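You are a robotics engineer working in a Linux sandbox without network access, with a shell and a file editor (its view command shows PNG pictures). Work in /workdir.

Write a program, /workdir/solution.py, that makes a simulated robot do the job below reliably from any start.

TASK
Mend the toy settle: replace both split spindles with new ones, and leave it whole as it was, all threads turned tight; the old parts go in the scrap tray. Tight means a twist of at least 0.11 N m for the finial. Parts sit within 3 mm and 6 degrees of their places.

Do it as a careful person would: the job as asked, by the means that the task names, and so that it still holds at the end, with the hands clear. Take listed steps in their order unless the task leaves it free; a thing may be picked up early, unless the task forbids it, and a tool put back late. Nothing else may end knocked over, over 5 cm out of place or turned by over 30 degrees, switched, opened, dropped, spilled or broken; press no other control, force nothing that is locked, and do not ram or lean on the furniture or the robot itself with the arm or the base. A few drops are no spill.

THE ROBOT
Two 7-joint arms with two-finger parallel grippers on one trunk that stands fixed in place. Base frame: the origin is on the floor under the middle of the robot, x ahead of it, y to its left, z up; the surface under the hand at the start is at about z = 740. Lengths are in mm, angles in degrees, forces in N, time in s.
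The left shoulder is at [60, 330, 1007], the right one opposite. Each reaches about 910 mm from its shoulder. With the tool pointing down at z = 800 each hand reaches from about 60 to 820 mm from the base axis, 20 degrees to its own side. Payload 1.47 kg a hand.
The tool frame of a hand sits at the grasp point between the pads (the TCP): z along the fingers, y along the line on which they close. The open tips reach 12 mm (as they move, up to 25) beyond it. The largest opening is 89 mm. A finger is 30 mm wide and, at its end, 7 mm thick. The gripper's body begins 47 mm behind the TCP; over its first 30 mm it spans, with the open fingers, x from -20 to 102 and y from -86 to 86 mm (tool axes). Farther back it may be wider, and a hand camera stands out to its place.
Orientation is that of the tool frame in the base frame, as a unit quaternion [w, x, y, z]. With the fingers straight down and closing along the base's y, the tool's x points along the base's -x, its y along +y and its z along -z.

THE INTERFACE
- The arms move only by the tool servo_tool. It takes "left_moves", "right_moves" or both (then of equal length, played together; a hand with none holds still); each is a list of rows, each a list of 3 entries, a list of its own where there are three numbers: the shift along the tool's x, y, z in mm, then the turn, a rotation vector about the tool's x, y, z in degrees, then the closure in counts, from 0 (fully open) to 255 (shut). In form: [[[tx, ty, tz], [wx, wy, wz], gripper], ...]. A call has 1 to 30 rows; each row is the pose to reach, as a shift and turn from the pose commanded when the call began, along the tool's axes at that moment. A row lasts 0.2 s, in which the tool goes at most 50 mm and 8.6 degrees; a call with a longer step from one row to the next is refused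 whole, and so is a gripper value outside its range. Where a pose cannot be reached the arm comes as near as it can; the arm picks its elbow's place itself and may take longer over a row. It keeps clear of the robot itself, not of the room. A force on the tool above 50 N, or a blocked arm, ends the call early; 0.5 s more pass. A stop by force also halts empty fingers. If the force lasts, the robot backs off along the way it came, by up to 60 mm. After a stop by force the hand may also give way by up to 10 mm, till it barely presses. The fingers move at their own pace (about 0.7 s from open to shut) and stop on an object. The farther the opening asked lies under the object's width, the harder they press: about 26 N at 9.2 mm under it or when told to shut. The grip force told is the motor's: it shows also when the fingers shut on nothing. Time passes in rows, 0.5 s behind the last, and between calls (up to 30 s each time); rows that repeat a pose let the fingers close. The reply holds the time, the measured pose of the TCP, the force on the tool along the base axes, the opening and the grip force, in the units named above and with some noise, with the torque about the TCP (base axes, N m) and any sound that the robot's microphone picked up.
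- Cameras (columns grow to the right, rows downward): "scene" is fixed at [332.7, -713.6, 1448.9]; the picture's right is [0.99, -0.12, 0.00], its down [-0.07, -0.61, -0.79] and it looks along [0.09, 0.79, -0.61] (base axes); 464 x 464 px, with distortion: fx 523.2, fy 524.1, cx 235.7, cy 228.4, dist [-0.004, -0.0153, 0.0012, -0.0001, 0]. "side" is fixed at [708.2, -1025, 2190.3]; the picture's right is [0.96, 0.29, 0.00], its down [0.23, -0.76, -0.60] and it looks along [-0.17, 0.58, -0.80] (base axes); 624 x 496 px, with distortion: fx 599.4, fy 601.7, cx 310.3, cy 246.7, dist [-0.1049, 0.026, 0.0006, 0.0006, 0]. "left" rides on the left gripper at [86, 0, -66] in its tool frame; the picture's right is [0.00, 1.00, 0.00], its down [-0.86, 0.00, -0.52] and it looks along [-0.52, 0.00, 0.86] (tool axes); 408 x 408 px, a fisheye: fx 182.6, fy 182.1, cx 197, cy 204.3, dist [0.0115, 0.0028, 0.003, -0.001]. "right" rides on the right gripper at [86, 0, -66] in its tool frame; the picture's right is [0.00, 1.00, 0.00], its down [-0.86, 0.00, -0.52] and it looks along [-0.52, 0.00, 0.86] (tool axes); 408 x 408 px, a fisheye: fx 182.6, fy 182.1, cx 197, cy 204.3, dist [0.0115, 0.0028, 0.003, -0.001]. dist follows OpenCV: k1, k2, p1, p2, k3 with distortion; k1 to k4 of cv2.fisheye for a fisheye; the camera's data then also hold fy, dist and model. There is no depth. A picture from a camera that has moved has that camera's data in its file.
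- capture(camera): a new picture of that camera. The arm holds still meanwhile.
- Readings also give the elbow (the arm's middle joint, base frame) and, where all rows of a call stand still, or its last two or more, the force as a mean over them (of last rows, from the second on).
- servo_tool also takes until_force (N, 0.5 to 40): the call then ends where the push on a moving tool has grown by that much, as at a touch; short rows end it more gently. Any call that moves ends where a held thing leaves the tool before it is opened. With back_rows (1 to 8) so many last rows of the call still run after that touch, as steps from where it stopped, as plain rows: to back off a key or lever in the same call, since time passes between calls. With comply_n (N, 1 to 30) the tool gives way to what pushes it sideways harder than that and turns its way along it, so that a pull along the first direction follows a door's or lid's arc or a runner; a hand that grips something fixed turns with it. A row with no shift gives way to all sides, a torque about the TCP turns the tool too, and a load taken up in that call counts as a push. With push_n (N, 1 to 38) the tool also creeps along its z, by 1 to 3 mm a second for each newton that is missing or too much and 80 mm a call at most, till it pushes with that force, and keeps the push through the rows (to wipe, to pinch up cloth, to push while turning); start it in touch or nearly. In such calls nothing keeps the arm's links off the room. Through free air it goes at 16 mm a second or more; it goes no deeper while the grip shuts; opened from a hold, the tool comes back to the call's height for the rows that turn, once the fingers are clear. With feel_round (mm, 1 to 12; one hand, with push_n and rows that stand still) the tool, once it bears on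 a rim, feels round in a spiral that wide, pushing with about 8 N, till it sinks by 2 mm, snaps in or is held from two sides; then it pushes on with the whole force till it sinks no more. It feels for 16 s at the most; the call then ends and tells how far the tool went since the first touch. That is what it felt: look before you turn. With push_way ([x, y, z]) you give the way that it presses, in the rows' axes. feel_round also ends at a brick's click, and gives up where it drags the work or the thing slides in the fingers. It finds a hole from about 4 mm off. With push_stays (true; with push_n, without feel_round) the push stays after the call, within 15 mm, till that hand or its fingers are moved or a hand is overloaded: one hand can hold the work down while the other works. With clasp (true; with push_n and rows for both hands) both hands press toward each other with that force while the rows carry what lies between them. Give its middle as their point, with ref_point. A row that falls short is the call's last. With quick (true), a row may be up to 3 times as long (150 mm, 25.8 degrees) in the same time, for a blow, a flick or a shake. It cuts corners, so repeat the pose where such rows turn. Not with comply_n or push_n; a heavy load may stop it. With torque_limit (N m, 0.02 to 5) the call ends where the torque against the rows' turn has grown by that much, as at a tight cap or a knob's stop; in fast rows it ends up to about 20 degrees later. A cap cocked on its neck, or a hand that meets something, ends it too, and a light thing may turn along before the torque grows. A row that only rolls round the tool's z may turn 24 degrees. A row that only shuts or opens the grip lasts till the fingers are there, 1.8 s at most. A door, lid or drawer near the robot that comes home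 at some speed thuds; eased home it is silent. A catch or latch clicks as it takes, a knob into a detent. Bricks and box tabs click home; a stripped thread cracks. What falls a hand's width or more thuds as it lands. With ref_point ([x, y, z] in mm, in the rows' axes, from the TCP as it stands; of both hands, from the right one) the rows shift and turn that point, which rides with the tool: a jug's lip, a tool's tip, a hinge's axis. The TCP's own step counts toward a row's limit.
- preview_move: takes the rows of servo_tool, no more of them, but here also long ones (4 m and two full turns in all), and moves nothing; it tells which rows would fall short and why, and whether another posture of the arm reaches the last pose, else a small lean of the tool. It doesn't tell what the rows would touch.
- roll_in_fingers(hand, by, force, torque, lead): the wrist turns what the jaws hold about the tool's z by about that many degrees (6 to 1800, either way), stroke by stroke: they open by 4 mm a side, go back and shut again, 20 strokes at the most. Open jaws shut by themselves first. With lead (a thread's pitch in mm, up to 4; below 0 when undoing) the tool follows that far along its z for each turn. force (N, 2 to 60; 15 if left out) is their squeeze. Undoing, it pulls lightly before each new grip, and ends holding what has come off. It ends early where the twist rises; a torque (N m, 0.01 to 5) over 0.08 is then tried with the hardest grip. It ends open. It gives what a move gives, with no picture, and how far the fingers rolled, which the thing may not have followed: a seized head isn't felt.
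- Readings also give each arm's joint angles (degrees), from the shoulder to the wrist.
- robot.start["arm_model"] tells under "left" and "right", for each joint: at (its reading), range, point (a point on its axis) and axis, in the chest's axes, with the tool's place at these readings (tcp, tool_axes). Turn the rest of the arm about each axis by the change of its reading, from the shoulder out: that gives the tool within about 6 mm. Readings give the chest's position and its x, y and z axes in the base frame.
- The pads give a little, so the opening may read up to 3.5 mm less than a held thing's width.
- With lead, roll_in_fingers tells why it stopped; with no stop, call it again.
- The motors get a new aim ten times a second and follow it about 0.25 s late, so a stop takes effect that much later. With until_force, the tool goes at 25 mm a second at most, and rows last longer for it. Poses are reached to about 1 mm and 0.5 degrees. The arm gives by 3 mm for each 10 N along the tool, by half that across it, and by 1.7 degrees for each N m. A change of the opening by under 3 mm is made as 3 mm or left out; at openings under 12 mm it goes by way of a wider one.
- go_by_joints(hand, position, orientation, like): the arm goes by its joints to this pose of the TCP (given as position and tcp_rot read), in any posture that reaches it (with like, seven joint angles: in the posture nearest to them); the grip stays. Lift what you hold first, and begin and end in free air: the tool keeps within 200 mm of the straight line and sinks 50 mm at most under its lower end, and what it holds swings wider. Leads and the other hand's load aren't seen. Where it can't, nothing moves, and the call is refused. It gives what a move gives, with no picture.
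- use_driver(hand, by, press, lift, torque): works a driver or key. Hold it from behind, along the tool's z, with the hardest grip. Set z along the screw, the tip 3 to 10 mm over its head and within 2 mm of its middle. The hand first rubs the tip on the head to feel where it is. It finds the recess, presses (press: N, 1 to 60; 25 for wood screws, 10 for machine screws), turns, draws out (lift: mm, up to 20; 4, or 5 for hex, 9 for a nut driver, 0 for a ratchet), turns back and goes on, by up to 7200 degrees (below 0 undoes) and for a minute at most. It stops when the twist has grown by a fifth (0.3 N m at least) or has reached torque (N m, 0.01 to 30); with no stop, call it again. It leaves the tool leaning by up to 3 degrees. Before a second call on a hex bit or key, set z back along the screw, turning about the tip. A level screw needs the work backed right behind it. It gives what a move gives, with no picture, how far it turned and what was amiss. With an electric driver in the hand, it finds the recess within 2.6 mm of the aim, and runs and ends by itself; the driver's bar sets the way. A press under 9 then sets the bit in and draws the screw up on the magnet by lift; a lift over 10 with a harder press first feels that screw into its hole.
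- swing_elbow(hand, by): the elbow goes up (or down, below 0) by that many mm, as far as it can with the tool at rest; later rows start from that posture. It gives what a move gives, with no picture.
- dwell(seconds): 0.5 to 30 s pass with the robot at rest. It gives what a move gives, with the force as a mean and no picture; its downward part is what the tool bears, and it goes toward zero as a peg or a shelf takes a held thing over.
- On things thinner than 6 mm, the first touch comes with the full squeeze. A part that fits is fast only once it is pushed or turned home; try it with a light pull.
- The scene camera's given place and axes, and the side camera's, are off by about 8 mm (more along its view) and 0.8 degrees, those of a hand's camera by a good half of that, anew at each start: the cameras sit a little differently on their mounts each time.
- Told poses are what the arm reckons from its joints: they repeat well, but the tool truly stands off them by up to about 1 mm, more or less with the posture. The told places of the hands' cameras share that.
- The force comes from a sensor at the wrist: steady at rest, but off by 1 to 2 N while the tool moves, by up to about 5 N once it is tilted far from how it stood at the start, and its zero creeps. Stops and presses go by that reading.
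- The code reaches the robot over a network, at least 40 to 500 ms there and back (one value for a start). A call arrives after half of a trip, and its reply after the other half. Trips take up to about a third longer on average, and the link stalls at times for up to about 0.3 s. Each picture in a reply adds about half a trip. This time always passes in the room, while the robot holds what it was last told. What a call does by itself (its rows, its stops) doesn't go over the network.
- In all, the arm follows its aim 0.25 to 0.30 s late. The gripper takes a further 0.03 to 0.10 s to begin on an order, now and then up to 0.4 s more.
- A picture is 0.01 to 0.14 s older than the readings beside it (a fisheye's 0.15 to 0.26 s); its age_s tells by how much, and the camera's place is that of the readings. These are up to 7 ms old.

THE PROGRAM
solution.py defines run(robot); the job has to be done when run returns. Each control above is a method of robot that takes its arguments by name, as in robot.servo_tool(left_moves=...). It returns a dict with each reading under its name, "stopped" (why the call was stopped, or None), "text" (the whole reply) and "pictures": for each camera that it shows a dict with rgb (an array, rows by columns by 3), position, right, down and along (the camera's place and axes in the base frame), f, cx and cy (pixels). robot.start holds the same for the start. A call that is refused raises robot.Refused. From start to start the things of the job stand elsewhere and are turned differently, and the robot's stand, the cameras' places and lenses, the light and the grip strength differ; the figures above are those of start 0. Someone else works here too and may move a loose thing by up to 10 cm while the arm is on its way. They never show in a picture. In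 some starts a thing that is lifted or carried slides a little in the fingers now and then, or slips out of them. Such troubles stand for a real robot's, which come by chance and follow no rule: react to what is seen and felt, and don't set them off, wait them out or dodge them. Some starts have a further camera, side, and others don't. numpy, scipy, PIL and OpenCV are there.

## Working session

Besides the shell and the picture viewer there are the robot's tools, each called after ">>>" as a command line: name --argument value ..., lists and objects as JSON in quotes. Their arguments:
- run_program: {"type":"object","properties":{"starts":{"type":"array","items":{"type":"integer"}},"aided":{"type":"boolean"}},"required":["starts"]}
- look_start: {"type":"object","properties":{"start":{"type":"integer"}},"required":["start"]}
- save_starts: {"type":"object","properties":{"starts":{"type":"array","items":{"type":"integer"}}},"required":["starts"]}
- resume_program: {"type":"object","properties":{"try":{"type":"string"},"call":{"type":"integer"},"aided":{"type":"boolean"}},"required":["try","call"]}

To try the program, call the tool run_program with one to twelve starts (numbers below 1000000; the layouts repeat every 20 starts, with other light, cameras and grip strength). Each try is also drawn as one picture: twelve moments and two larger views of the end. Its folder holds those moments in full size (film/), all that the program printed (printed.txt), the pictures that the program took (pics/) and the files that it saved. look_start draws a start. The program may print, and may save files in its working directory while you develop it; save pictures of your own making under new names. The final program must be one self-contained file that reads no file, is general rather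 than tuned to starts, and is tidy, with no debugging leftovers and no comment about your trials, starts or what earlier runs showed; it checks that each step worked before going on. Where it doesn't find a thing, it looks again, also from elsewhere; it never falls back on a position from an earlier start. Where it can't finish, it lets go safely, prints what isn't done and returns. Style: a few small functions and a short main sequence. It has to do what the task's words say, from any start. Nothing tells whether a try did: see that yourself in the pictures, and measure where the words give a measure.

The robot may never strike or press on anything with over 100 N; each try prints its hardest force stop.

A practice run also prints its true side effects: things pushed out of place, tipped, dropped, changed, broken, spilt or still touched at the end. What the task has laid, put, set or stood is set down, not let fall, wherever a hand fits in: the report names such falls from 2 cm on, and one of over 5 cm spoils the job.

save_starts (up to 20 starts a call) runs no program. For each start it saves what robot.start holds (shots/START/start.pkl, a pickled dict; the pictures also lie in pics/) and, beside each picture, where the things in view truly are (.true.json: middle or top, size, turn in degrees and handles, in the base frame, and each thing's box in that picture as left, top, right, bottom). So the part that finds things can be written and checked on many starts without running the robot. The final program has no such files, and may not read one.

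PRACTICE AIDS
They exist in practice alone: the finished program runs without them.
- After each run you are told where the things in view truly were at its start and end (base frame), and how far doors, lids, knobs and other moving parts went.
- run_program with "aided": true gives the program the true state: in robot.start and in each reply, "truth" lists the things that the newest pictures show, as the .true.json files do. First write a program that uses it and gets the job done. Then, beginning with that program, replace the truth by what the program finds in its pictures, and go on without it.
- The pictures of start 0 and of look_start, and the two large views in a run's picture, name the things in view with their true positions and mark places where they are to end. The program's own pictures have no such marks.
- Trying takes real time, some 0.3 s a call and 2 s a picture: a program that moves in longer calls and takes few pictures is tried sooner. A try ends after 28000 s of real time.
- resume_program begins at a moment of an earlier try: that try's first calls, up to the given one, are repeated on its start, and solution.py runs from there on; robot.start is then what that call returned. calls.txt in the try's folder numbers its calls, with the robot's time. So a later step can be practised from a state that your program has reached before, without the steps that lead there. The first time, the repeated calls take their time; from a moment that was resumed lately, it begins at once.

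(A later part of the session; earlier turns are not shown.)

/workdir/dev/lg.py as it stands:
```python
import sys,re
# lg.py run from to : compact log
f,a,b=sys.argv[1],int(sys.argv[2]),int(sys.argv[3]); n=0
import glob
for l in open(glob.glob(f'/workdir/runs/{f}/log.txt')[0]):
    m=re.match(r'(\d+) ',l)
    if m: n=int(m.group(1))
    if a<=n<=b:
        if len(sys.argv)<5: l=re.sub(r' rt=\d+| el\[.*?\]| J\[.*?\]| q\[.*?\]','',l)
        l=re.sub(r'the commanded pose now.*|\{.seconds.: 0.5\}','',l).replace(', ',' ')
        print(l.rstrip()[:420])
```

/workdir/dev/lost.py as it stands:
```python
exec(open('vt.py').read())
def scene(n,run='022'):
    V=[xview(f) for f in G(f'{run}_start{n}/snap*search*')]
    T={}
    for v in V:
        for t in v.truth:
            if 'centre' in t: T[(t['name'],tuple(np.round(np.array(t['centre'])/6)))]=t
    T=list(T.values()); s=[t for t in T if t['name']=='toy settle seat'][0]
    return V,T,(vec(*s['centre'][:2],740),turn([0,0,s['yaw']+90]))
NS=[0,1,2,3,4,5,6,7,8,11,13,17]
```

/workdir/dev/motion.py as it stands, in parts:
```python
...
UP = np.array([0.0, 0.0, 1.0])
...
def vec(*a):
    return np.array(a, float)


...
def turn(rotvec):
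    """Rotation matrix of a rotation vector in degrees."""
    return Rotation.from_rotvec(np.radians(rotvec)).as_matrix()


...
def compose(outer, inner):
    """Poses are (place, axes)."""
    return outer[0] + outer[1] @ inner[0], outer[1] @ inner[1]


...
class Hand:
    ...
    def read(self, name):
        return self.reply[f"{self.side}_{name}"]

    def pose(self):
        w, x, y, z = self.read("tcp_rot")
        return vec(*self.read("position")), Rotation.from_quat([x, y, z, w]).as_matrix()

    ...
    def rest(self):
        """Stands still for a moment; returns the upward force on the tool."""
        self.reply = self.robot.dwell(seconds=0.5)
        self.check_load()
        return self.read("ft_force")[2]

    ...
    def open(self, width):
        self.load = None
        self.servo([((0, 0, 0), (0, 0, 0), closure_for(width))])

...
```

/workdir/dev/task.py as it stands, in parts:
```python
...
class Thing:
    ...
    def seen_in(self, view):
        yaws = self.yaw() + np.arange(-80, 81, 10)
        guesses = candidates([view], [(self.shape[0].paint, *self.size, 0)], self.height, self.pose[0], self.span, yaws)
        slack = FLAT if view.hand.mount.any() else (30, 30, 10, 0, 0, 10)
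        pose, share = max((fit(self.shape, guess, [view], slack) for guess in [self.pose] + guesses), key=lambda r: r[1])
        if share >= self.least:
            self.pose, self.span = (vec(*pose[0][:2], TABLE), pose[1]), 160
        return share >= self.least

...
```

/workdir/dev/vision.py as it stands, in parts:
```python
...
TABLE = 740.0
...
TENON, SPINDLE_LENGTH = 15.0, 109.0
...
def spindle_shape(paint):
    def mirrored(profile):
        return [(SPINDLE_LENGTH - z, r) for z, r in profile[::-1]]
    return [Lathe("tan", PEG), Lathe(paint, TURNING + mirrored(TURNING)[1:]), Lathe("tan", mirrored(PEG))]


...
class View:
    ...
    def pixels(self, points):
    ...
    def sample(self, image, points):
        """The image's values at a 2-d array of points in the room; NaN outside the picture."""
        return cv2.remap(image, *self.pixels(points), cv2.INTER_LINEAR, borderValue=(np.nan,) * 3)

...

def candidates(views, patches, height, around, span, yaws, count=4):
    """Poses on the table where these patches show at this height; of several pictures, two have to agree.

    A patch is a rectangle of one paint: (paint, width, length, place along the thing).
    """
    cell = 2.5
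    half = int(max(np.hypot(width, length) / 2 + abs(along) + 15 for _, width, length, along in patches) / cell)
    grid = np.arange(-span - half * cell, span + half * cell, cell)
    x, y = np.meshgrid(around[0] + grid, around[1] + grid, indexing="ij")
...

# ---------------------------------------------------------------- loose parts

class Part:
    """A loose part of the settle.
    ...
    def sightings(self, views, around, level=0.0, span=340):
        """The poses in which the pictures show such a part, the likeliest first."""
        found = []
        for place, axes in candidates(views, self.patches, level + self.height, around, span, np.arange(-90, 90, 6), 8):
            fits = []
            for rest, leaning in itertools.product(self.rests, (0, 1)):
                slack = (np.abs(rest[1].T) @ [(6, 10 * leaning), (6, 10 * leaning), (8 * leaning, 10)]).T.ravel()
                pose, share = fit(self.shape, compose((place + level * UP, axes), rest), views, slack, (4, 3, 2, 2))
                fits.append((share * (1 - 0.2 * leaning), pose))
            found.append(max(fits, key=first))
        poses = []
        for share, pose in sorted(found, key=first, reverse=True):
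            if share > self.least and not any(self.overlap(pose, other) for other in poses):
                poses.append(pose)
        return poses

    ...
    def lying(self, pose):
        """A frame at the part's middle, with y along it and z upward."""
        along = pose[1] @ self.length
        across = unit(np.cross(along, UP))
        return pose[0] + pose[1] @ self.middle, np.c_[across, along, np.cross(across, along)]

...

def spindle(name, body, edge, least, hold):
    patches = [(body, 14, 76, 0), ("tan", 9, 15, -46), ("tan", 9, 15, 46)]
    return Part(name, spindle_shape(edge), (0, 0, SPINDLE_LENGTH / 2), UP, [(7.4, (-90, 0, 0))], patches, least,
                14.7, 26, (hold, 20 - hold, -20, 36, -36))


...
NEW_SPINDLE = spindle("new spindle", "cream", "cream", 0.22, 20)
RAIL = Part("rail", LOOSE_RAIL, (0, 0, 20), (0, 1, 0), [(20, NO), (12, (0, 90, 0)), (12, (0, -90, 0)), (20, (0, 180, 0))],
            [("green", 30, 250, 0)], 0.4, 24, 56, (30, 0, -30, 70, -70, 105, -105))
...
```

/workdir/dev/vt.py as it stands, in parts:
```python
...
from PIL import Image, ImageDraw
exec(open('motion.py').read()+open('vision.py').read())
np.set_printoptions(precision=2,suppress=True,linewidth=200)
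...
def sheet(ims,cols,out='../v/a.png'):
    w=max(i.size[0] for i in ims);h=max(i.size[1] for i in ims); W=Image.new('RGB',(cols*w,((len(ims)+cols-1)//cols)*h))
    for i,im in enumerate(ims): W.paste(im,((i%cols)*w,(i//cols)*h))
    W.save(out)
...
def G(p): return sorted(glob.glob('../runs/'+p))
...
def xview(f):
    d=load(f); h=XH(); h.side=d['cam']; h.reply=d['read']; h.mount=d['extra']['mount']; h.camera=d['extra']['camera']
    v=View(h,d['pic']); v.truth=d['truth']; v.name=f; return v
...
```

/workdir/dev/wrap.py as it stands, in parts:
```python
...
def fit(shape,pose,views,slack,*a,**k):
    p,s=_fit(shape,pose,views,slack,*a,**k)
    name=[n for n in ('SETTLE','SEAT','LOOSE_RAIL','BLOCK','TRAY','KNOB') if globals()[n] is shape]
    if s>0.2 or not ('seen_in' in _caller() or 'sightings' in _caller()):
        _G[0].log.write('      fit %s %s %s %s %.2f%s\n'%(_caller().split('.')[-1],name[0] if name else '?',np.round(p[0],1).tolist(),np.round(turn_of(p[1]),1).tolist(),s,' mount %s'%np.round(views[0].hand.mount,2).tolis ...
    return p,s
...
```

```bash
cd /workdir; python3 dev/lg.py 023_start5 110 119 1 | cut -c1-330; echo; python3 dev/lg.py 023_start8 117 122 1| cut -c1-330; echo;  python3 dev/lg.py 023_start1 113 118 1| cut -c1-400
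```

```text
110 servo  t=133.1 rt=207 r [409.3 -360.3 1059.9] q[0.0 1.0 -0.001 0.001] F[0.3 0.2 -0.2] T[-0.03 0.03 0.0] w60.1/0.1 el[-17.0 -323.9 1295.0] J[-4.7 -25.2 -0.2 126.0 -0.1 79.1 -4.7]
      fit seen_in SETTLE [410.1 40.1 740.0] [-0.0 0.0 -0.1] 0.71
      fit seen_in SETTLE [410.1 40.1 740.0] [-0.0 0.0 -0.1] 0.71
      fit seen_in SETTLE [410.1 40.1 740.0] [-0.0 0.0 -0.1] 0.71
      fit seen_in SETTLE [410.1 40.1 740.0] [-0.0 0.0 -0.1] 0.71
      fit sightings ? [533.4 -2.0 747.4] [-90.0 -1.4 1.4] 0.36
      fit sightings ? [533.1 -2.1 749.5] [-89.1 -1.5 1.5] 0.37
111 servo  t=148.2 rt=239 r [409.1 -360.4 1060.0] q[0.002 1.0 -0.001 -0.003] F[0.2 0.2 -0.4] T[-0.02 0.02 -0.01] w26.1/0.0 el[-15.0 -323.9 1295.1] J[-4.7 -24.8 -0.1 125.6 -0.3 79.5 -4.6]
112 go_by {'position': [532.2816877677124 32.527371193883745 1055.0] 'orientation': [-8.160628333721564e-15 0.7181971245450602 -0.6958397015801895 -8.42283041691325e-15] 'like': [37.507556705729165 25.171049710237945 5.2742643730055725e-15 69.07585349755914 -0.002493653922588406 85.74782114851767 125.69258791444487]} t=152.4 rt=
113 servo  t=153.6 rt=242 r [532.4 31.6 1000.9] q[0.001 0.718 -0.696 0.0] F[0.1 0.1 -0.5] T[0.0 0.01 0.02] w26.1/0.0 el[195.2 -229.1 1251.9] J[36.4 24.3 1.4 79.2 -0.6 76.6 126.0]
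114 servo {'until_force': 5} t=162.6 rt=250 r [533.0 33.1 789.9] q[0.001 0.718 -0.696 0.0] F[0.3 0.5 -0.2] T[-0.07 0.03 0.01] w26.1/0.0 el[233.1 -200.2 1212.1] J[36.9 36.4 0.7 96.1 -0.7 47.6 126.2]
      T scrap  [491 -232 755] -88 0
115 servo {'until_force': 3.0} t=168.2 rt=257 r [533.3 33.2 764.8] q[0.001 0.718 -0.696 0.0] F[0.0 0.1 -0.3] T[-0.01 -0.01 0.01] w26.1/0.1 el[240.0 -193.9 1200.9] J[37.0 39.1 0.6 96.3 -0.6 44.7 126.1]
116 servo  t=169.4 rt=259 r [533.4 33.2 764.8] q[0.001 0.718 -0.696 0.0] F[0.1 0.4 -0.2] T[-0.04 -0.01 0.01] w14.4/28.4 el[240.0 -193.9 1200.9] J[37.0 39.1 0.6 96.3 -0.6 44.7 126.1]
      T cream  [533 52 747] 2 90
117 servo {'until_force': 5} t=170.8 rt=262 r [533.2 33.1 785.7] q[0.001 0.718 -0.696 0.0] F[0.1 0.1 -0.5] T[0.0 0.01 -0.01] w14.4/27.7 el[234.0 -198.0 1209.9] J[37.1 36.9 0.5 96.2 -0.5 47.0 126.1]
      T cream  [533 52 768] 2 90
118 servo  t=174.5 rt=269 r [532.5 32.5 995.1] q[0.001 0.718 -0.696 0.0] F[0.1 0.2 -0.4] T[0.0 0.02 0.0] w14.4/27.7 el[193.9 -226.9 1251.9] J[37.4 24.4 0.2 79.9 -0.1 75.8 125.7]
      T cream  [532 51 978] 2 90
119 servo  t=178.6 rt=277 r [271.8 39.3 994.6] q[0.001 0.718 -0.696 0.001] F[0.1 -0.1 -0.3] T[0.04 0.02 -0.01] w0.0/22.1 el[53.9 -320.9 1303.9] J[48.4 -9.5 11.1 122.4 1.9 67.0 146.8] heard: thud | stopped in row 19 (right hand): the held thing left the tool; the commanded pose is now the measured one
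      T cream  [274 226 749] 15 92
!!! TROUBLE the new spindle slipped out of the right hand in go.servo.check_load

117 servo {'until_force': 5} t=161.4 rt=255 r [635.8 13.9 790.1] q[-0.001 0.737 -0.676 0.002] F[-0.5 -0.1 0.4] T[0.02 -0.08 -0.02] w26.0/0.0 el[290.8 -206.9 1149.1] J[26.7 51.4 6.5 70.2 -6.1 58.5 119.1]
      T scrap  [674 -229 755] -103 0
118 servo {'until_force': 3.0} t=167.2 rt=263 r [636.0 14.0 765.4] q[-0.001 0.736 -0.677 0.002] F[-0.5 0.0 0.3] T[0.0 -0.08 -0.01] w26.0/0.1 el[295.0 -204.0 1139.0] J[26.9 53.7 6.1 70.5 -6.2 56.0 119.2]
119 servo  t=168.5 rt=265 r [636.2 13.8 765.6] q[-0.001 0.736 -0.677 -0.002] F[-0.4 -0.4 0.7] T[0.04 -0.08 -0.01] w14.8/27.9 el[295.8 -205.1 1137.7] J[26.6 53.8 6.4 70.1 -5.8 56.3 118.8]
      T cream  [634 33 748] 5 90
120 servo {'until_force': 5} t=169.9 rt=267 r [635.6 13.5 785.0] q[-0.001 0.737 -0.676 -0.002] F[-0.4 0.0 -0.2] T[0.0 -0.05 -0.02] w14.8/28.2 el[292.0 -206.9 1145.9] J[26.6 52.0 6.4 70.0 -5.6 58.3 118.7]
      T cream  [634 32 767] 5 90
121 servo  t=173.5 rt=274 r [635.9 14.8 995.9] q[0.002 0.736 -0.677 -0.001] F[-0.3 -0.1 -0.1] T[0.02 -0.06 -0.01] w14.8/28.0 el[281.0 -203.0 1159.9] J[28.7 48.9 5.5 40.2 -4.1 91.2 117.4]
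      T cream  [634 34 978] 4 89
122 servo  t=178.0 rt=284 r [360.8 41.1 995.5] q[0.001 0.736 -0.677 0.001] F[-0.2 -0.1 0.0] T[0.01 -0.03 -0.02] w0.0/22.6 el[96.2 -286.9 1298.9] J[35.6 0.6 15.4 111.5 -0.2 68.0 136.3] heard: thud | stopped in row 21 (right hand): the held thing left the tool; the commanded pose is now the measured one
      T cream  [356 153 752] 3 87
!!! TROUBLE the new spindle slipped out of the right hand in go.servo.check_load

113 servo  t=146.5 rt=240 r [409.9 -360.4 1060.9] q[-0.001 1.0 0.003 0.0] F[0.3 0.2 0.1] T[-0.02 0.04 0.01] w26.1/0.0 el[-14.8 -323.9 1294.8] J[-4.6 -24.9 -0.3 125.6 -0.1 79.3 -5.2]
114 servo  t=148.0 rt=241 r [409.7 -360.3 1060.5] q[-0.001 0.75 0.662 -0.001] F[0.1 0.3 0.2] T[-0.04 0.02 0.0] w26.1/0.1 el[-17.2 -355.8 1293.1] J[10.6 -25.5 -12.4 125.5 -5.4 79.6 -82.5]
115 servo  t=151.8 rt=244 r [521.2 79.8 1054.5] q[-0.073 0.748 0.657 -0.067] F[0.6 0.5 0.4] T[-0.07 0.06 0.01] w26.1/0.1 el[269.1 -167.9 1144.8] J[35.9 52.4 9.4 23.0 1.2 112.5 -40.1] right hand out of reach approached as far as the arm can: row 11 (row 11: the arm is stretched; short by 25.0 mm and 1.0 degrees)
116 servo  t=152.6 rt=244 r [521.5 80.3 1053.3] q[-0.073 0.748 0.657 -0.067] F[0.3 0.3 0.1] T[-0.05 0.04 0.02] w26.1/0.0 el[265.9 -172.0 1151.9] J[35.7 50.8 9.3 26.2 1.4 110.9 -40.1] right hand out of reach approached as far as the arm can: row 1 (row 1: the arm is stretched; short by 24.0 mm and 1.0 degrees)
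117 servo  t=153.3 rt=245 r [520.8 82.6 1053.2] q[-0.074 0.748 0.657 -0.066] F[0.5 -0.2 0.2] T[0.04 0.06 0.02] w26.1/0.1 el[268.1 -167.8 1146.0] J[36.1 52.1 9.5 23.9 1.2 111.9 -39.8] right hand out of reach approached as far as the arm can: row 1 (row 1: the arm is stretched; short by 24.0 mm and 1.0 degrees)
118 servo  t=154.1 rt=246 r [520.5 83.6 1052.1] q[-0.073 0.748 0.657 -0.066] F[0.5 -0.1 0.2] T[0.03 0.04 0.01] w26.1/0.0 el[267.9 -166.9 1145.1] J[36.2 52.4 9.5 23.6 1.1 111.9 -39.8] right hand out of reach approached as far as the arm can: row 1 (row 1: the arm is stretched; short by 23.0 mm and 1.0 degrees)
!!! TROUBLE the right hand did not reach [ 528.  105. 1055.] in pick_up.travel.go
```

```bash
cd /workdir/dev; export OMP_NUM_THREADS=1; cat > s1.py <<'E'
exec(open('vt.py').read())
fs=G('023_start0/snap*search*'); print(len(fs))
V=[xview(f) for f in fs[9:27]]
c=vec(262,161,747.4); ims=[]
for v in V:
    u,w=v.pixels(c[None]); u,w=u[0],w[0]
    if not(0<u<408 and 0<w<408): continue
    u,w=int(u),int(w); box=(u-50,w-50,u+50,w+50)
    a=Image.fromarray(v.picture['rgb']).crop(box).resize((250,250),Image.BICUBIC)
    m=np.dstack([v.paints['tan'],v.paints['cream'],v.paints['cream']])*255
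    b=Image.fromarray(m.astype('uint8')).crop(box).resize((250,250))
    ImageDraw.Draw(a).text((2,2),v.name[-34:-22]+str((v.tool[0]-(410,40,740)).round()),fill=(255,0,0)); ims+= [a,b]
sheet(ims[:20],4)
print(candidates(V[:9],NEW_SPINDLE.patches,7.4,vec(410,40,740),340,np.arange(-90,90,6),8))
E
python3 s1.py
```

```text
27
[(array([507.5, 370. , 740. ]), array([[ 0.67,  0.74,  0.  ],
       [-0.74,  0.67, -0.  ],
       [-0.  ,  0.  ,  1.  ]])), (array([560. , 332.5, 740. ]), array([[ 0.31,  0.95,  0.  ],
       [-0.95,  0.31, -0.  ],
       [-0.  ,  0.  ,  1.  ]])), (array([527.5, 387.5, 740. ]), array([[ 0.95,  0.31,  0.  ],
       [-0.31,  0.95, -0.  ],
       [-0.  ,  0.  ,  1.  ]])), (array([542.5, 312.5, 740. ]), array([[ 0.81,  0.59,  0.  ],
       [-0.59,  0.81, -0.  ],
       [-0.  ,  0.  ,  1.  ]])), (array([492.5, 297.5, 740. ]), array([[ 0.95,  0.31,  0.  ],
       [-0.31,  0.95, -0.  ],
       [-0.  ,  0.  ,  1.  ]])), (array([530. , 357.5, 740. ]), array([[ 0.95,  0.31,  0.  ],
       [-0.31,  0.95, -0.  ],
       [-0.  ,  0.  ,  1.  ]])), (array([ 345., -330.,  740.]), array([[ 0.74, -0.67,  0.  ],
       [ 0.67,  0.74,  0.  ],
       [ 0.  ,  0.  ,  1.  ]])), (array([512.5, 335. , 740. ]), array([[ 0.31,  0.95,  0.  ],
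       [-0.95,  0.31, -0.  ],
       [-0.  ,  0.  ,  1.  ]]))]
```

View /workdir/v/a.png

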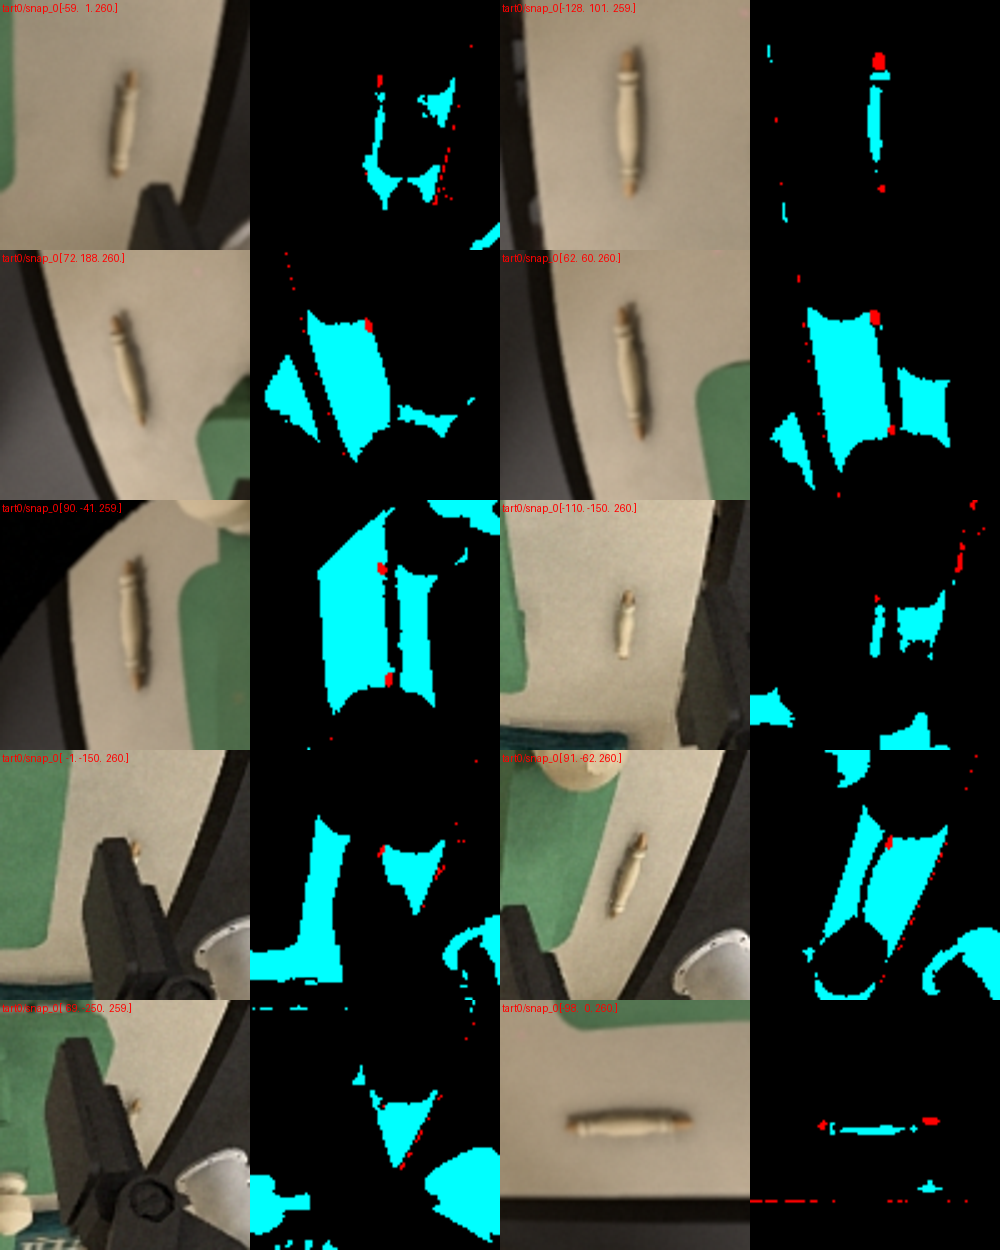

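```bash
cd /workdir/dev; export OMP_NUM_THREADS=1; cat > s2.py <<'E'
exec(open('lost.py').read())
import warnings; warnings.simplefilter('ignore')
def scenes():
    for n in NS:
        V,T,S=scene(n); yield f'22_{n}',[V[i] for i in (0,2,3,5,6,7,9)],T,S
    for n,a in ((0,0),(0,9),(1,0),(5,0),(8,0)):
        V=[xview(f) for f in G(f'023_start{n}/snap*search*')[a:a+9]]; T={}
        for v in V:
            for t in v.truth:
                if 'centre' in t: T[(t['name'],tuple(np.round(np.array(t['centre'])/6)))]=t
        T=list(T.values()); s=[t for t in T if t['name']=='toy settle seat'][0]
        yield f'23_{n}_{a}',V,T,(vec(*s['centre'][:2],740),turn([0,0,s['yaw']+90]))
def mosaic(views,around,height,span=330,cell=1.25):
    grid=np.arange(-span,span,cell); x,y=np.meshgrid(around[0]+grid,around[1]+grid,indexing='ij')
    level=np.dstack([x,y,0*x+TABLE+height]); L=[]
    for v in views:
        hidden=cv2.dilate(((v.paints['green']>0)|(v.rgb.mean(axis=2)<0.3)).astype('uint8'),np.ones((3,3),'uint8'))
        L.append(v.sample(np.where(hidden[...,None],np.nan,np.log(v.rgb+0.02)).astype('float32'),level))
    return np.nanmedian(L,axis=0),x,y
if __name__=='__main__':
    ims=[]
    for name,V,T,S in scenes():
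        if name in ('22_3','22_5','22_7','23_0_9'):
            t0=time.time(); M,x,y=mosaic(V,S[0],8); print(time.time()-t0)
            im=Image.fromarray(np.clip(np.exp(np.nan_to_num(M,nan=-9))*200,0,255).astype('uint8')[::-1,::-1]); ims.append(im)
    sheet(ims,2)
E
python3 s2.py
```

```text
0.674964189529419
0.557671070098877
0.565758228302002
0.6871066093444824
```

View /workdir/v/a.png

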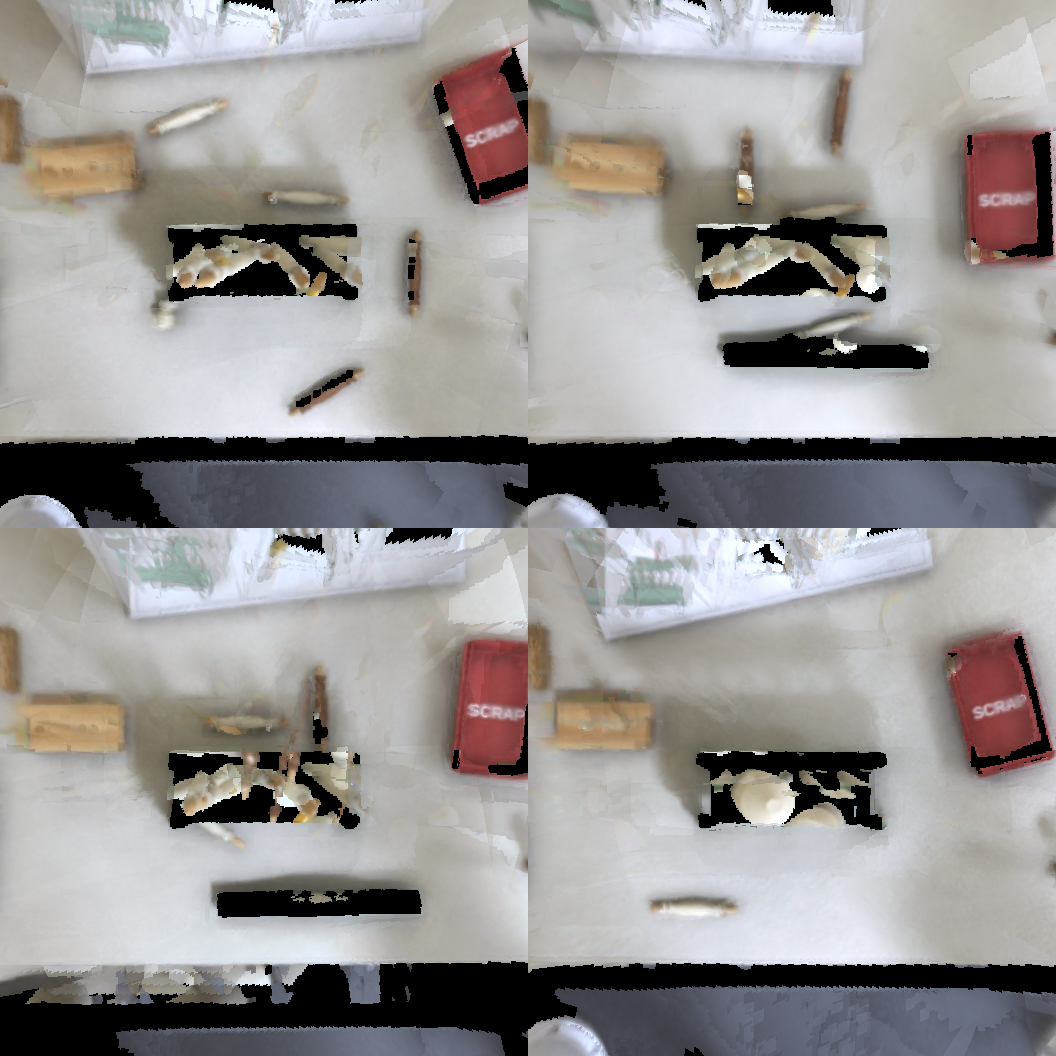

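```bash
cd /workdir/dev; export OMP_NUM_THREADS=1; cat > s3.py <<'E'
__name__='x'; exec(open('s2.py').read())
from multiprocessing import Pool
SC=list(scenes())
def plans_of(V,around,cell):
    grid=np.arange(-400,400,cell); x,y=np.meshgrid(around[0]+grid,around[1]+grid,indexing='ij')
    level=np.dstack([x,y,0*x+TABLE+8]); L=[]
    for v in V:
        hidden=cv2.dilate(((v.paints['green']>0)|(v.rgb.mean(axis=2)<0.2)).astype('uint8'),np.ones((3,3),'uint8'))
        L.append(v.sample(np.where(hidden[...,None],np.nan,np.log(v.rgb+0.02)).astype('float32'),level))
    L=np.array(L); F=np.stack([L.mean(axis=3),L[...,0]-L[...,2]],axis=3)
    n=np.sum(~np.isnan(F[...,0]),axis=0); F=np.nan_to_num(np.nanmedian(F,axis=0))*(n>=2)[...,None]
    disc=cv2.getStructuringElement(cv2.MORPH_ELLIPSE,(int(16/cell)|1,)*2)
    hat=cv2.morphologyEx(cv2.GaussianBlur(F.astype('float32'),(0,0),1/cell),cv2.MORPH_TOPHAT,disc)
    return {'cream':np.clip(hat[...,0]/0.15,0,1)*(F[...,1]<0.3)*(n>=2),'tan':np.clip(hat[...,1]/0.15,0,1)},x,y
def cands(plans,x,y,patches,cell,yaws,count=4):
    half=int(70/cell); u,v=np.mgrid[-half:half+1,-half:half+1]*cell; scores=[]
    for yaw in yaws:
        local,score=(np.dstack([u,v,0*u])@turn([0,0,yaw]))[...,:2],1
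        for paint,width,length,along in patches:
            beyond=np.max(np.abs(local-(0,along))-(width/2,length/2),axis=2)
            inside,ring=beyond<-1,(beyond>3)&(beyond<15)
            match=cv2.filter2D(plans[paint].astype('float32'),-1,inside/inside.sum()-0.7*ring/ring.sum(),borderType=cv2.BORDER_CONSTANT)
            score*=np.maximum(match,0)**(1/len(patches))
        scores.append(score)
    best,which=np.max(scores,axis=0),np.argmax(scores,axis=0); out=[]
    for _ in range(count):
        i=np.unravel_index(best.argmax(),best.shape); out.append((best[i],vec(x[i],y[i],TABLE),yaws[which[i]])); best[np.hypot(x-x[i],y-y[i])<25]=0
    return out
def one(k):
    name,V,T,S=SC[k]; cell=2.0
    P,x,y=plans_of(V,S[0],cell)
    C=cands(P,x,y,[('cream',9,60,0),('tan',9,14,-47),('tan',9,14,47)],cell,np.arange(-90,90,4),5)
    tr=[t for t in T if t['name']=='cream spindle' and t['tilt']>30]
    out=f"{name} true {[((vec(*t['centre'])-S[0]).astype(int).tolist()) for t in tr]} ->"
    for s,c,yaw in C:
        c=c+7.4*UP; e=min([vec(*t['centre'])-c for t in tr],key=np.linalg.norm)
        part=NEW_SPINDLE; rest=part.rests[0]; slack=(np.abs(rest[1].T)@[(6,0),(6,0),(0,10)]).T.ravel()
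        p,sh=fit(part.shape,compose((c-7.4*UP,turn([0,0,yaw])),rest),V,slack,(4,3,2,2))
        e2=min([vec(*t['centre'])-part.lying(p)[0] for t in tr],key=np.linalg.norm)
        if np.linalg.norm(e)<8: out+=f" [{s:.2f}/{sh:.2f} ok {np.linalg.norm(e):.1f}/{np.linalg.norm(e2):.1f}]"
        elif s>0.25: out+=f" [{s:.2f}/{sh:.2f} F {(c-S[0])[:2].astype(int).tolist()}]"
    return out
with Pool(2) as P:
    for o in P.map(one,range(len(SC))): print(o)
E
python3 s3.py
```

```text
Traceback (most recent call last):
  File "/workdir/dev/s3.py", line 44, in <module>
    for o in P.map(one,range(len(SC))): print(o)
             ~~~~~^^^^^^^^^^^^^^^^^^^^
_pickle.PicklingError: Can't pickle <function one at 0x7f5e1dc0ca40>: import of module 'x' failed
```

```bash
cd /workdir/dev; export OMP_NUM_THREADS=1; sed -i "s/^if __name__=='__main__':/if 0:/" s2.py; sed -i "1s/__name__='x'; //" s3.py; python3 s3.py
```

```text
22_0 true [[96, 20, 8], [82, -115, 8]] -> [0.95/0.27 ok 1.2/0.9] [0.93/0.42 ok 2.1/1.2] [0.74/0.00 F [106, -270]] [0.62/0.17 F [-64, -216]] [0.59/0.08 F [2, -108]]
22_1 true [[70, -111, 8]] -> [0.91/0.33 ok 1.2/0.6] [0.52/0.02 F [118, -282]] [0.49/0.06 F [8, -126]] [0.46/0.04 F [16, 26]] [0.44/0.00 F [-188, 340]]
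22_2 true [[91, 43, 8]] -> [0.94/0.39 ok 1.5/0.7] [0.73/0.05 F [128, -256]] [0.58/0.04 F [10, 38]] [0.47/0.04 F [8, 72]] [0.46/0.05 F [14, -18]]
22_3 true [[182, 93, 8], [82, -54, 8]] -> [0.94/0.38 ok 2.1/0.9] [0.91/0.44 ok 1.2/1.7] [0.60/0.00 F [166, -290]] [0.44/0.23 F [-308, 322]] [0.44/0.05 F [346, -14]]
22_4 true [[38, 151, 8], [97, 24, 8]] -> [0.93/0.37 ok 1.2/0.8] [0.85/0.30 ok 1.2/1.1] [0.70/0.00 F [152, -290]] [0.67/0.05 F [14, 28]] [0.50/0.14 F [10, -216]]
22_5 true [[-79, -48, 8], [65, -40, 8]] -> [0.90/0.27 ok 1.2/0.9] [0.87/0.24 ok 1.2/2.3] [0.77/0.00 F [82, -276]] [0.58/0.09 F [60, -332]] [0.51/0.04 F [6, 50]]
22_6 true [[85, 43, 8], [81, -89, 8]] -> [0.93/0.27 ok 1.5/1.1] [0.91/0.30 ok 1.5/1.5] [0.59/0.05 F [12, 34]] [0.59/0.00 F [120, -256]] [0.49/0.05 F [-96, -382]]
22_7 true [[86, 21, 8], [-40, 70, 8]] -> [0.89/0.33 ok 1.2/0.8] [0.60/0.05 F [98, -324]] [0.60/0.05 F [4, -20]] [0.60/0.05 F [16, 34]] [0.53/0.11 F [84, -52]]
22_8 true [[82, -25, 8]] -> [0.88/0.27 ok 1.2/0.9] [0.75/0.03 F [162, -274]] [0.49/0.00 F [184, -338]] [0.44/0.07 F [288, 56]] [0.43/0.08 F [336, 46]]
22_11 true [[119, 107, 8], [84, 22, 8]] -> [0.91/0.48 ok 1.5/2.0] [0.91/0.32 ok 2.1/1.2] [0.68/0.00 F [154, -260]] [0.55/0.00 F [208, -310]] [0.53/0.05 F [14, 20]]
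22_13 true [[52, 96, 18]] -> [0.60/0.00 F [148, -288]] [0.53/0.06 F [6, -128]] [0.53/0.04 F [10, 36]] [0.46/0.06 F [280, 46]] [0.44/0.06 F [-16, -142]]
22_17 true [[94, 107, 8], [88, -105, 8]] -> [0.92/0.28 ok 1.2/0.8] [0.86/0.40 ok 1.2/0.8] [0.76/0.00 F [146, -276]] [0.70/0.00 F [218, 354]] [0.67/0.00 F [206, -310]]
23_0_0 true [[110, -124, 8]] -> [0.95/0.34 ok 0.6/0.9] [0.82/0.00 F [108, -264]] [0.59/0.00 F [-44, 368]] [0.54/0.00 F [-6, 372]] [0.54/0.08 F [-70, 372]]
23_0_9 true [[-148, 121, 7]] -> [0.78/0.00 F [108, -264]] [0.75/0.00 F [-32, 368]] [0.66/0.15 ok 3.0/2.0] [0.62/0.07 F [-60, 368]] [0.55/0.06 F [-102, 374]]
23_1_0 true [[109, 46, 8]] -> [0.82/0.31 ok 1.2/1.4] [0.74/0.03 F [106, -294]] [0.58/0.00 F [-34, 366]] [0.55/0.07 F [-66, 374]] [0.45/0.10 F [180, -370]]
23_5_0 true [[122, 12, 8]] -> [0.87/0.36 ok 2.1/0.9] [0.83/0.03 F [80, -274]] [0.52/0.10 F [94, -338]] [0.50/0.10 F [68, -336]] [0.46/0.00 F [18, -346]]
23_8_0 true [[125, -7, 8]] -> [0.89/0.33 ok 1.5/0.7] [0.72/0.00 F [-16, 366]] [0.68/0.01 F [166, -272]] [0.52/0.08 F [12, 62]] [0.47/0.05 F [14, 22]]
```

```bash
cd /workdir/dev; export OMP_NUM_THREADS=1; python3 - <<'E'
v=open('vision.py').read()
i=v.index('def candidates('); j=v.index('# ---------------------------------------------------------------- loose parts')
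v=v[:i]+'''def plan(views, paint, level):
    """Where a paint shows on a level grid of points: one layer for each picture."""
    if paint in views[0].paints:
        return np.nan_to_num(np.dstack([view.sample(view.paints[paint], level) for view in views]))
    return narrow_marks(views, level)[..., ["pale", "ruddy"].index(paint), None]


def narrow_marks(views, level):
    """Where all pictures together show narrow marks on the table that are lighter, or redder, than it."""
    layers = []
    for view in views:
        logs = np.log(view.rgb + 0.02)
        layer = np.dstack([logs.mean(axis=2), logs[..., 0] - logs[..., 2]])
        layer[cv2.dilate(np.maximum(view.paints["green"], layer[..., 0] < -1.3), np.ones((3, 3))) > 0] = np.nan
        layers.append(np.ma.masked_invalid(view.sample(layer, level)))
    layers = np.ma.array(layers)
    merged = np.ma.median(layers, axis=0).filled(0).astype(np.float32)
    ground = cv2.medianBlur(cv2.resize(merged, None, fx=1 / 3, fy=1 / 3, interpolation=cv2.INTER_AREA), 5)
    ground = cv2.resize(ground, merged.shape[1::-1])
    ground[..., 0] = cv2.blur(merged[..., 0], (9, 9))
    on_table = (layers.count(axis=0)[..., 0] > 1) & (ground[..., 0] > -0.9) & (np.abs(ground[..., 1] - 0.05) < 0.22)
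    return np.clip((merged - ground) / (0.1, 0.12), 0, 1) * on_table[..., None]


def candidates(views, patches, height, around, span, yaws, count=4):
    """Poses on the table where these patches show at this height, with scores; of several pictures, two have to agree.

    A patch is a rectangle of one paint: (paint, width, length, place along the thing).
    """
    cell = 2.5
    half = int(max(np.hypot(width, length) / 2 + abs(along) + 15 for _, width, length, along in patches) / cell)
    grid = np.arange(-span - half * cell, span + half * cell, cell)
    x, y = np.meshgrid(around[0] + grid, around[1] + grid, indexing="ij")
    plans = {paint: plan(views, paint, np.dstack([x, y, 0 * x + TABLE + height])) for paint in set(map(first, patches))}
    u, v = np.mgrid[-half:half + 1, -half:half + 1] * cell
    scores = []
    for yaw in yaws:
        local, score = (np.dstack([u, v, 0 * u]) @ turn([0, 0, yaw]))[..., :2], 1
        for paint, width, length, along in patches:
            beyond = np.max(np.abs(local - (0, along)) - (width / 2, length / 2), axis=2)
            inside, ring = beyond < -1, (beyond > 3) & (beyond < 15)
            match = cv2.filter2D(plans[paint], -1, inside / inside.sum() - 0.7 * ring / ring.sum(),
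                                 borderType=cv2.BORDER_CONSTANT)
            score *= np.maximum(np.atleast_3d(match), 0) ** (1 / len(patches))
        scores.append(np.sort(score, axis=2)[..., -2:][..., 0])
    best, which = np.max(scores, axis=0), np.argmax(scores, axis=0)
    found = []
    for _ in range(count):
        i = np.unravel_index(best.argmax(), best.shape)
        if best[i] < 0.3:
            break
        found.append((best[i], (vec(x[i], y[i], TABLE), turn([0, 0, yaws[which[i]]]))))
        best[np.hypot(x - x[i], y - y[i]) < 25] = 0
    return found


'''+v[j:]
v=v.replace("for place, axes in candidates(views, self.patches","for score, (place, axes) in candidates(views, self.patches")
i=v.index('def spindle(name'); j=v.index('RAIL = Part(')
v=v[:i]+'''def spindle(name, paint, patches, least, holds):
    return Part(name, spindle_shape(paint), (0, 0, SPINDLE_LENGTH / 2), UP, [(7.4, (-90, 0, 0))], patches, least, 14.7, 26, holds)


OLD_SPINDLE = spindle("split spindle", "tan", [("brown", 14, 76, 0), ("tan", 9, 15, -46), ("tan", 9, 15, 46)], 0.37,
                      (0, 20, -20, 36, -36))
NEW_SPINDLE = spindle("new spindle", "cream", [("pale", 9, 60, 0), ("ruddy", 9, 14, -47), ("ruddy", 9, 14, 47)], 0.1,
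                      (20, 0, -20, 36, -36))
'''+v[j:]
open('vision.py','w').write(v)
t=open('task.py').read()
t=t.replace('''        guesses = candidates([view], [(self.shape[0].paint, *self.size, 0)], self.height, self.pose[0], self.span, yaws)
''','''        patch = (self.shape[0].paint, *self.size, 0)
        guesses = [pose for _, pose in candidates([view], [patch], self.height, self.pose[0], self.span, yaws)]
''')
open('task.py','w').write(t)
E
cat > s3.py <<'E'
exec(open('s2.py').read())
from multiprocessing import Pool
SC=list(scenes())
def one(k):
    name,V,T,S=SC[k]; part=NEW_SPINDLE; t0=time.time()
    C=candidates(V,part.patches,7.4,S[0],340,np.arange(-90,90,6),6)
    tr=[t for t in T if t['name']=='cream spindle' and t['tilt']>30]
    out=f"{name} {time.time()-t0:.1f}s true {[((vec(*t['centre'])-S[0]).astype(int).tolist()) for t in tr]} ->"
    for s,(c,A) in C:
        e=min([vec(*t['centre'])-c-7.4*UP for t in tr],key=np.linalg.norm)
        rest=part.rests[0]; slack=(np.abs(rest[1].T)@[(6,0),(6,0),(0,10)]).T.ravel()
        p,sh=fit(part.shape,compose((c,A),rest),V,slack,(4,3,2,2))
        e2=min([vec(*t['centre'])-part.lying(p)[0] for t in tr],key=np.linalg.norm)
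        if np.linalg.norm(e)<8: out+=f" [{s:.2f}/{sh:.2f} ok {np.linalg.norm(e):.1f}/{np.linalg.norm(e2):.1f}]"
        elif s>0.25: out+=f" [{s:.2f}/{sh:.2f} F {(c-S[0])[:2].astype(int).tolist()}]"
    return out
with Pool(2) as P:
    for o in P.map(one,range(len(SC))): print(o)
E
python3 s3.py
```

```text
22_0 1.5s true [[96, 20, 8], [82, -115, 8]] -> [0.94/0.27 ok 0.8/0.9] [0.93/0.42 ok 1.6/1.2] [0.61/0.08 F [-5, -152]] [0.51/0.10 F [232, 345]] [0.50/0.07 F [-27, -137]] [0.45/0.06 F [-85, -382]]
22_1 1.6s true [[70, -111, 8]] -> [0.90/0.33 ok 1.2/0.6] [0.58/0.17 F [235, 340]] [0.58/0.08 F [17, -162]] [0.49/0.09 F [27, -200]] [0.49/0.08 F [32, -225]] [0.48/0.16 F [60, -137]]
22_2 1.2s true [[91, 43, 8]] -> [0.93/0.38 ok 1.7/0.7] [0.62/0.13 F [42, -220]] [0.59/0.06 F [225, -332]] [0.54/0.04 F [-35, -127]] [0.54/0.04 F [10, 37]] [0.50/0.05 F [-40, -152]]
22_3 1.5s true [[182, 93, 8], [82, -54, 8]] -> [0.92/0.44 ok 2.1/1.7] [0.88/0.38 ok 1.7/0.9] [0.46/0.09 F [230, 345]] [0.44/0.24 F [172, 122]] [0.43/0.03 F [-22, 100]] [0.43/0.08 F [7, -152]]
22_4 1.6s true [[38, 151, 8], [97, 24, 8]] -> [0.94/0.37 ok 1.3/0.8] [0.83/0.30 ok 1.7/1.1] [0.59/0.16 F [25, -217]] [0.59/0.17 F [-5, -212]] [0.56/0.04 F [-55, -17]] [0.49/0.04 F [15, 32]]
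22_5 1.4s true [[-79, -48, 8], [65, -40, 8]] -> [0.89/0.27 ok 0.6/1.0] [0.73/0.23 ok 2.6/3.2] [0.53/0.15 F [230, 345]] [0.52/0.06 F [20, 72]] [0.46/0.00 F [-57, -32]] [0.44/0.09 F [102, 30]]
22_6 1.3s true [[85, 43, 8], [81, -89, 8]] -> [0.94/0.30 ok 2.1/1.6] [0.92/0.27 ok 1.9/1.1] [0.63/0.03 F [30, -127]] [0.59/0.18 F [82, -50]] [0.57/0.05 F [12, 35]] [0.55/0.07 F [25, -232]]
22_7 1.3s true [[86, 21, 8], [-40, 70, 8]] -> [0.91/0.33 ok 2.2/0.8] [0.61/0.06 F [2, -20]] [0.55/0.09 F [75, -90]] [0.53/0.04 F [12, 32]] [0.52/0.06 F [17, -97]] [0.50/0.07 ok 7.5/8.1]
22_8 1.3s true [[82, -25, 8]] -> [0.89/0.28 ok 0.8/0.8] [0.52/0.05 F [35, -92]] [0.51/0.13 F [65, 335]] [0.44/0.06 F [287, 55]] [0.43/0.00 F [225, 317]] [0.42/0.05 F [-232, 217]]
22_11 1.2s true [[119, 107, 8], [84, 22, 8]] -> [0.87/0.48 ok 3.2/2.0] [0.86/0.32 ok 3.2/1.2] [0.48/0.06 F [25, 175]] [0.45/0.00 F [380, 287]] [0.42/0.00 F [75, 345]] [0.41/0.00 F [335, 230]]
22_13 1.3s true [[52, 96, 18]] -> [0.53/0.05 F [10, 47]] [0.49/0.06 F [55, 57]] [0.45/0.08 F [-20, -142]] [0.43/0.08 F [120, 145]] [0.41/0.03 F [7, 22]] [0.40/0.06 F [-10, 107]]
22_17 1.3s true [[94, 107, 8], [88, -105, 8]] -> [0.89/0.28 ok 0.8/0.8] [0.86/0.40 ok 1.3/0.8] [0.61/0.11 F [45, -247]] [0.55/0.09 F [-82, -335]] [0.54/0.11 F [70, -192]] [0.45/0.17 F [97, 135]]
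23_0_0 1.6s true [[110, -124, 8]] -> [0.95/0.34 ok 1.2/0.9] [0.50/0.06 F [-87, -375]] [0.45/0.00 F [122, 335]] [0.43/0.06 F [30, -307]] [0.42/0.05 F [157, 300]] [0.41/0.00 F [365, 292]]
23_0_9 1.5s true [[-148, 121, 7]] -> [0.84/0.18 ok 1.6/2.0] [0.57/0.08 F [-87, -375]] [0.53/0.06 F [30, -307]] [0.52/0.07 F [327, -12]] [0.49/0.05 F [155, 300]] [0.46/0.07 F [365, 292]]
23_1_0 1.5s true [[109, 46, 8]] -> [0.87/0.31 ok 1.9/1.4] [0.49/0.08 F [-65, -367]] [0.49/0.00 F [27, -275]] [0.46/0.06 F [80, 217]] [0.43/0.08 F [127, 292]] [0.42/0.08 F [137, -370]]
23_5_0 1.8s true [[122, 12, 8]] -> [0.92/0.36 ok 2.1/0.9] [0.57/0.10 F [130, 360]] [0.48/0.09 F [-67, -367]] [0.46/0.07 F [137, 320]] [0.46/0.00 F [0, -275]] [0.46/0.06 F [-17, -352]]
23_8_0 1.5s true [[125, -7, 8]] -> [0.95/0.34 ok 0.8/0.7] [0.47/0.03 F [147, -320]] [0.45/0.05 F [347, 310]] [0.45/0.05 F [130, 360]] [0.44/0.07 F [55, 232]] [0.44/0.00 F [122, -315]]
```

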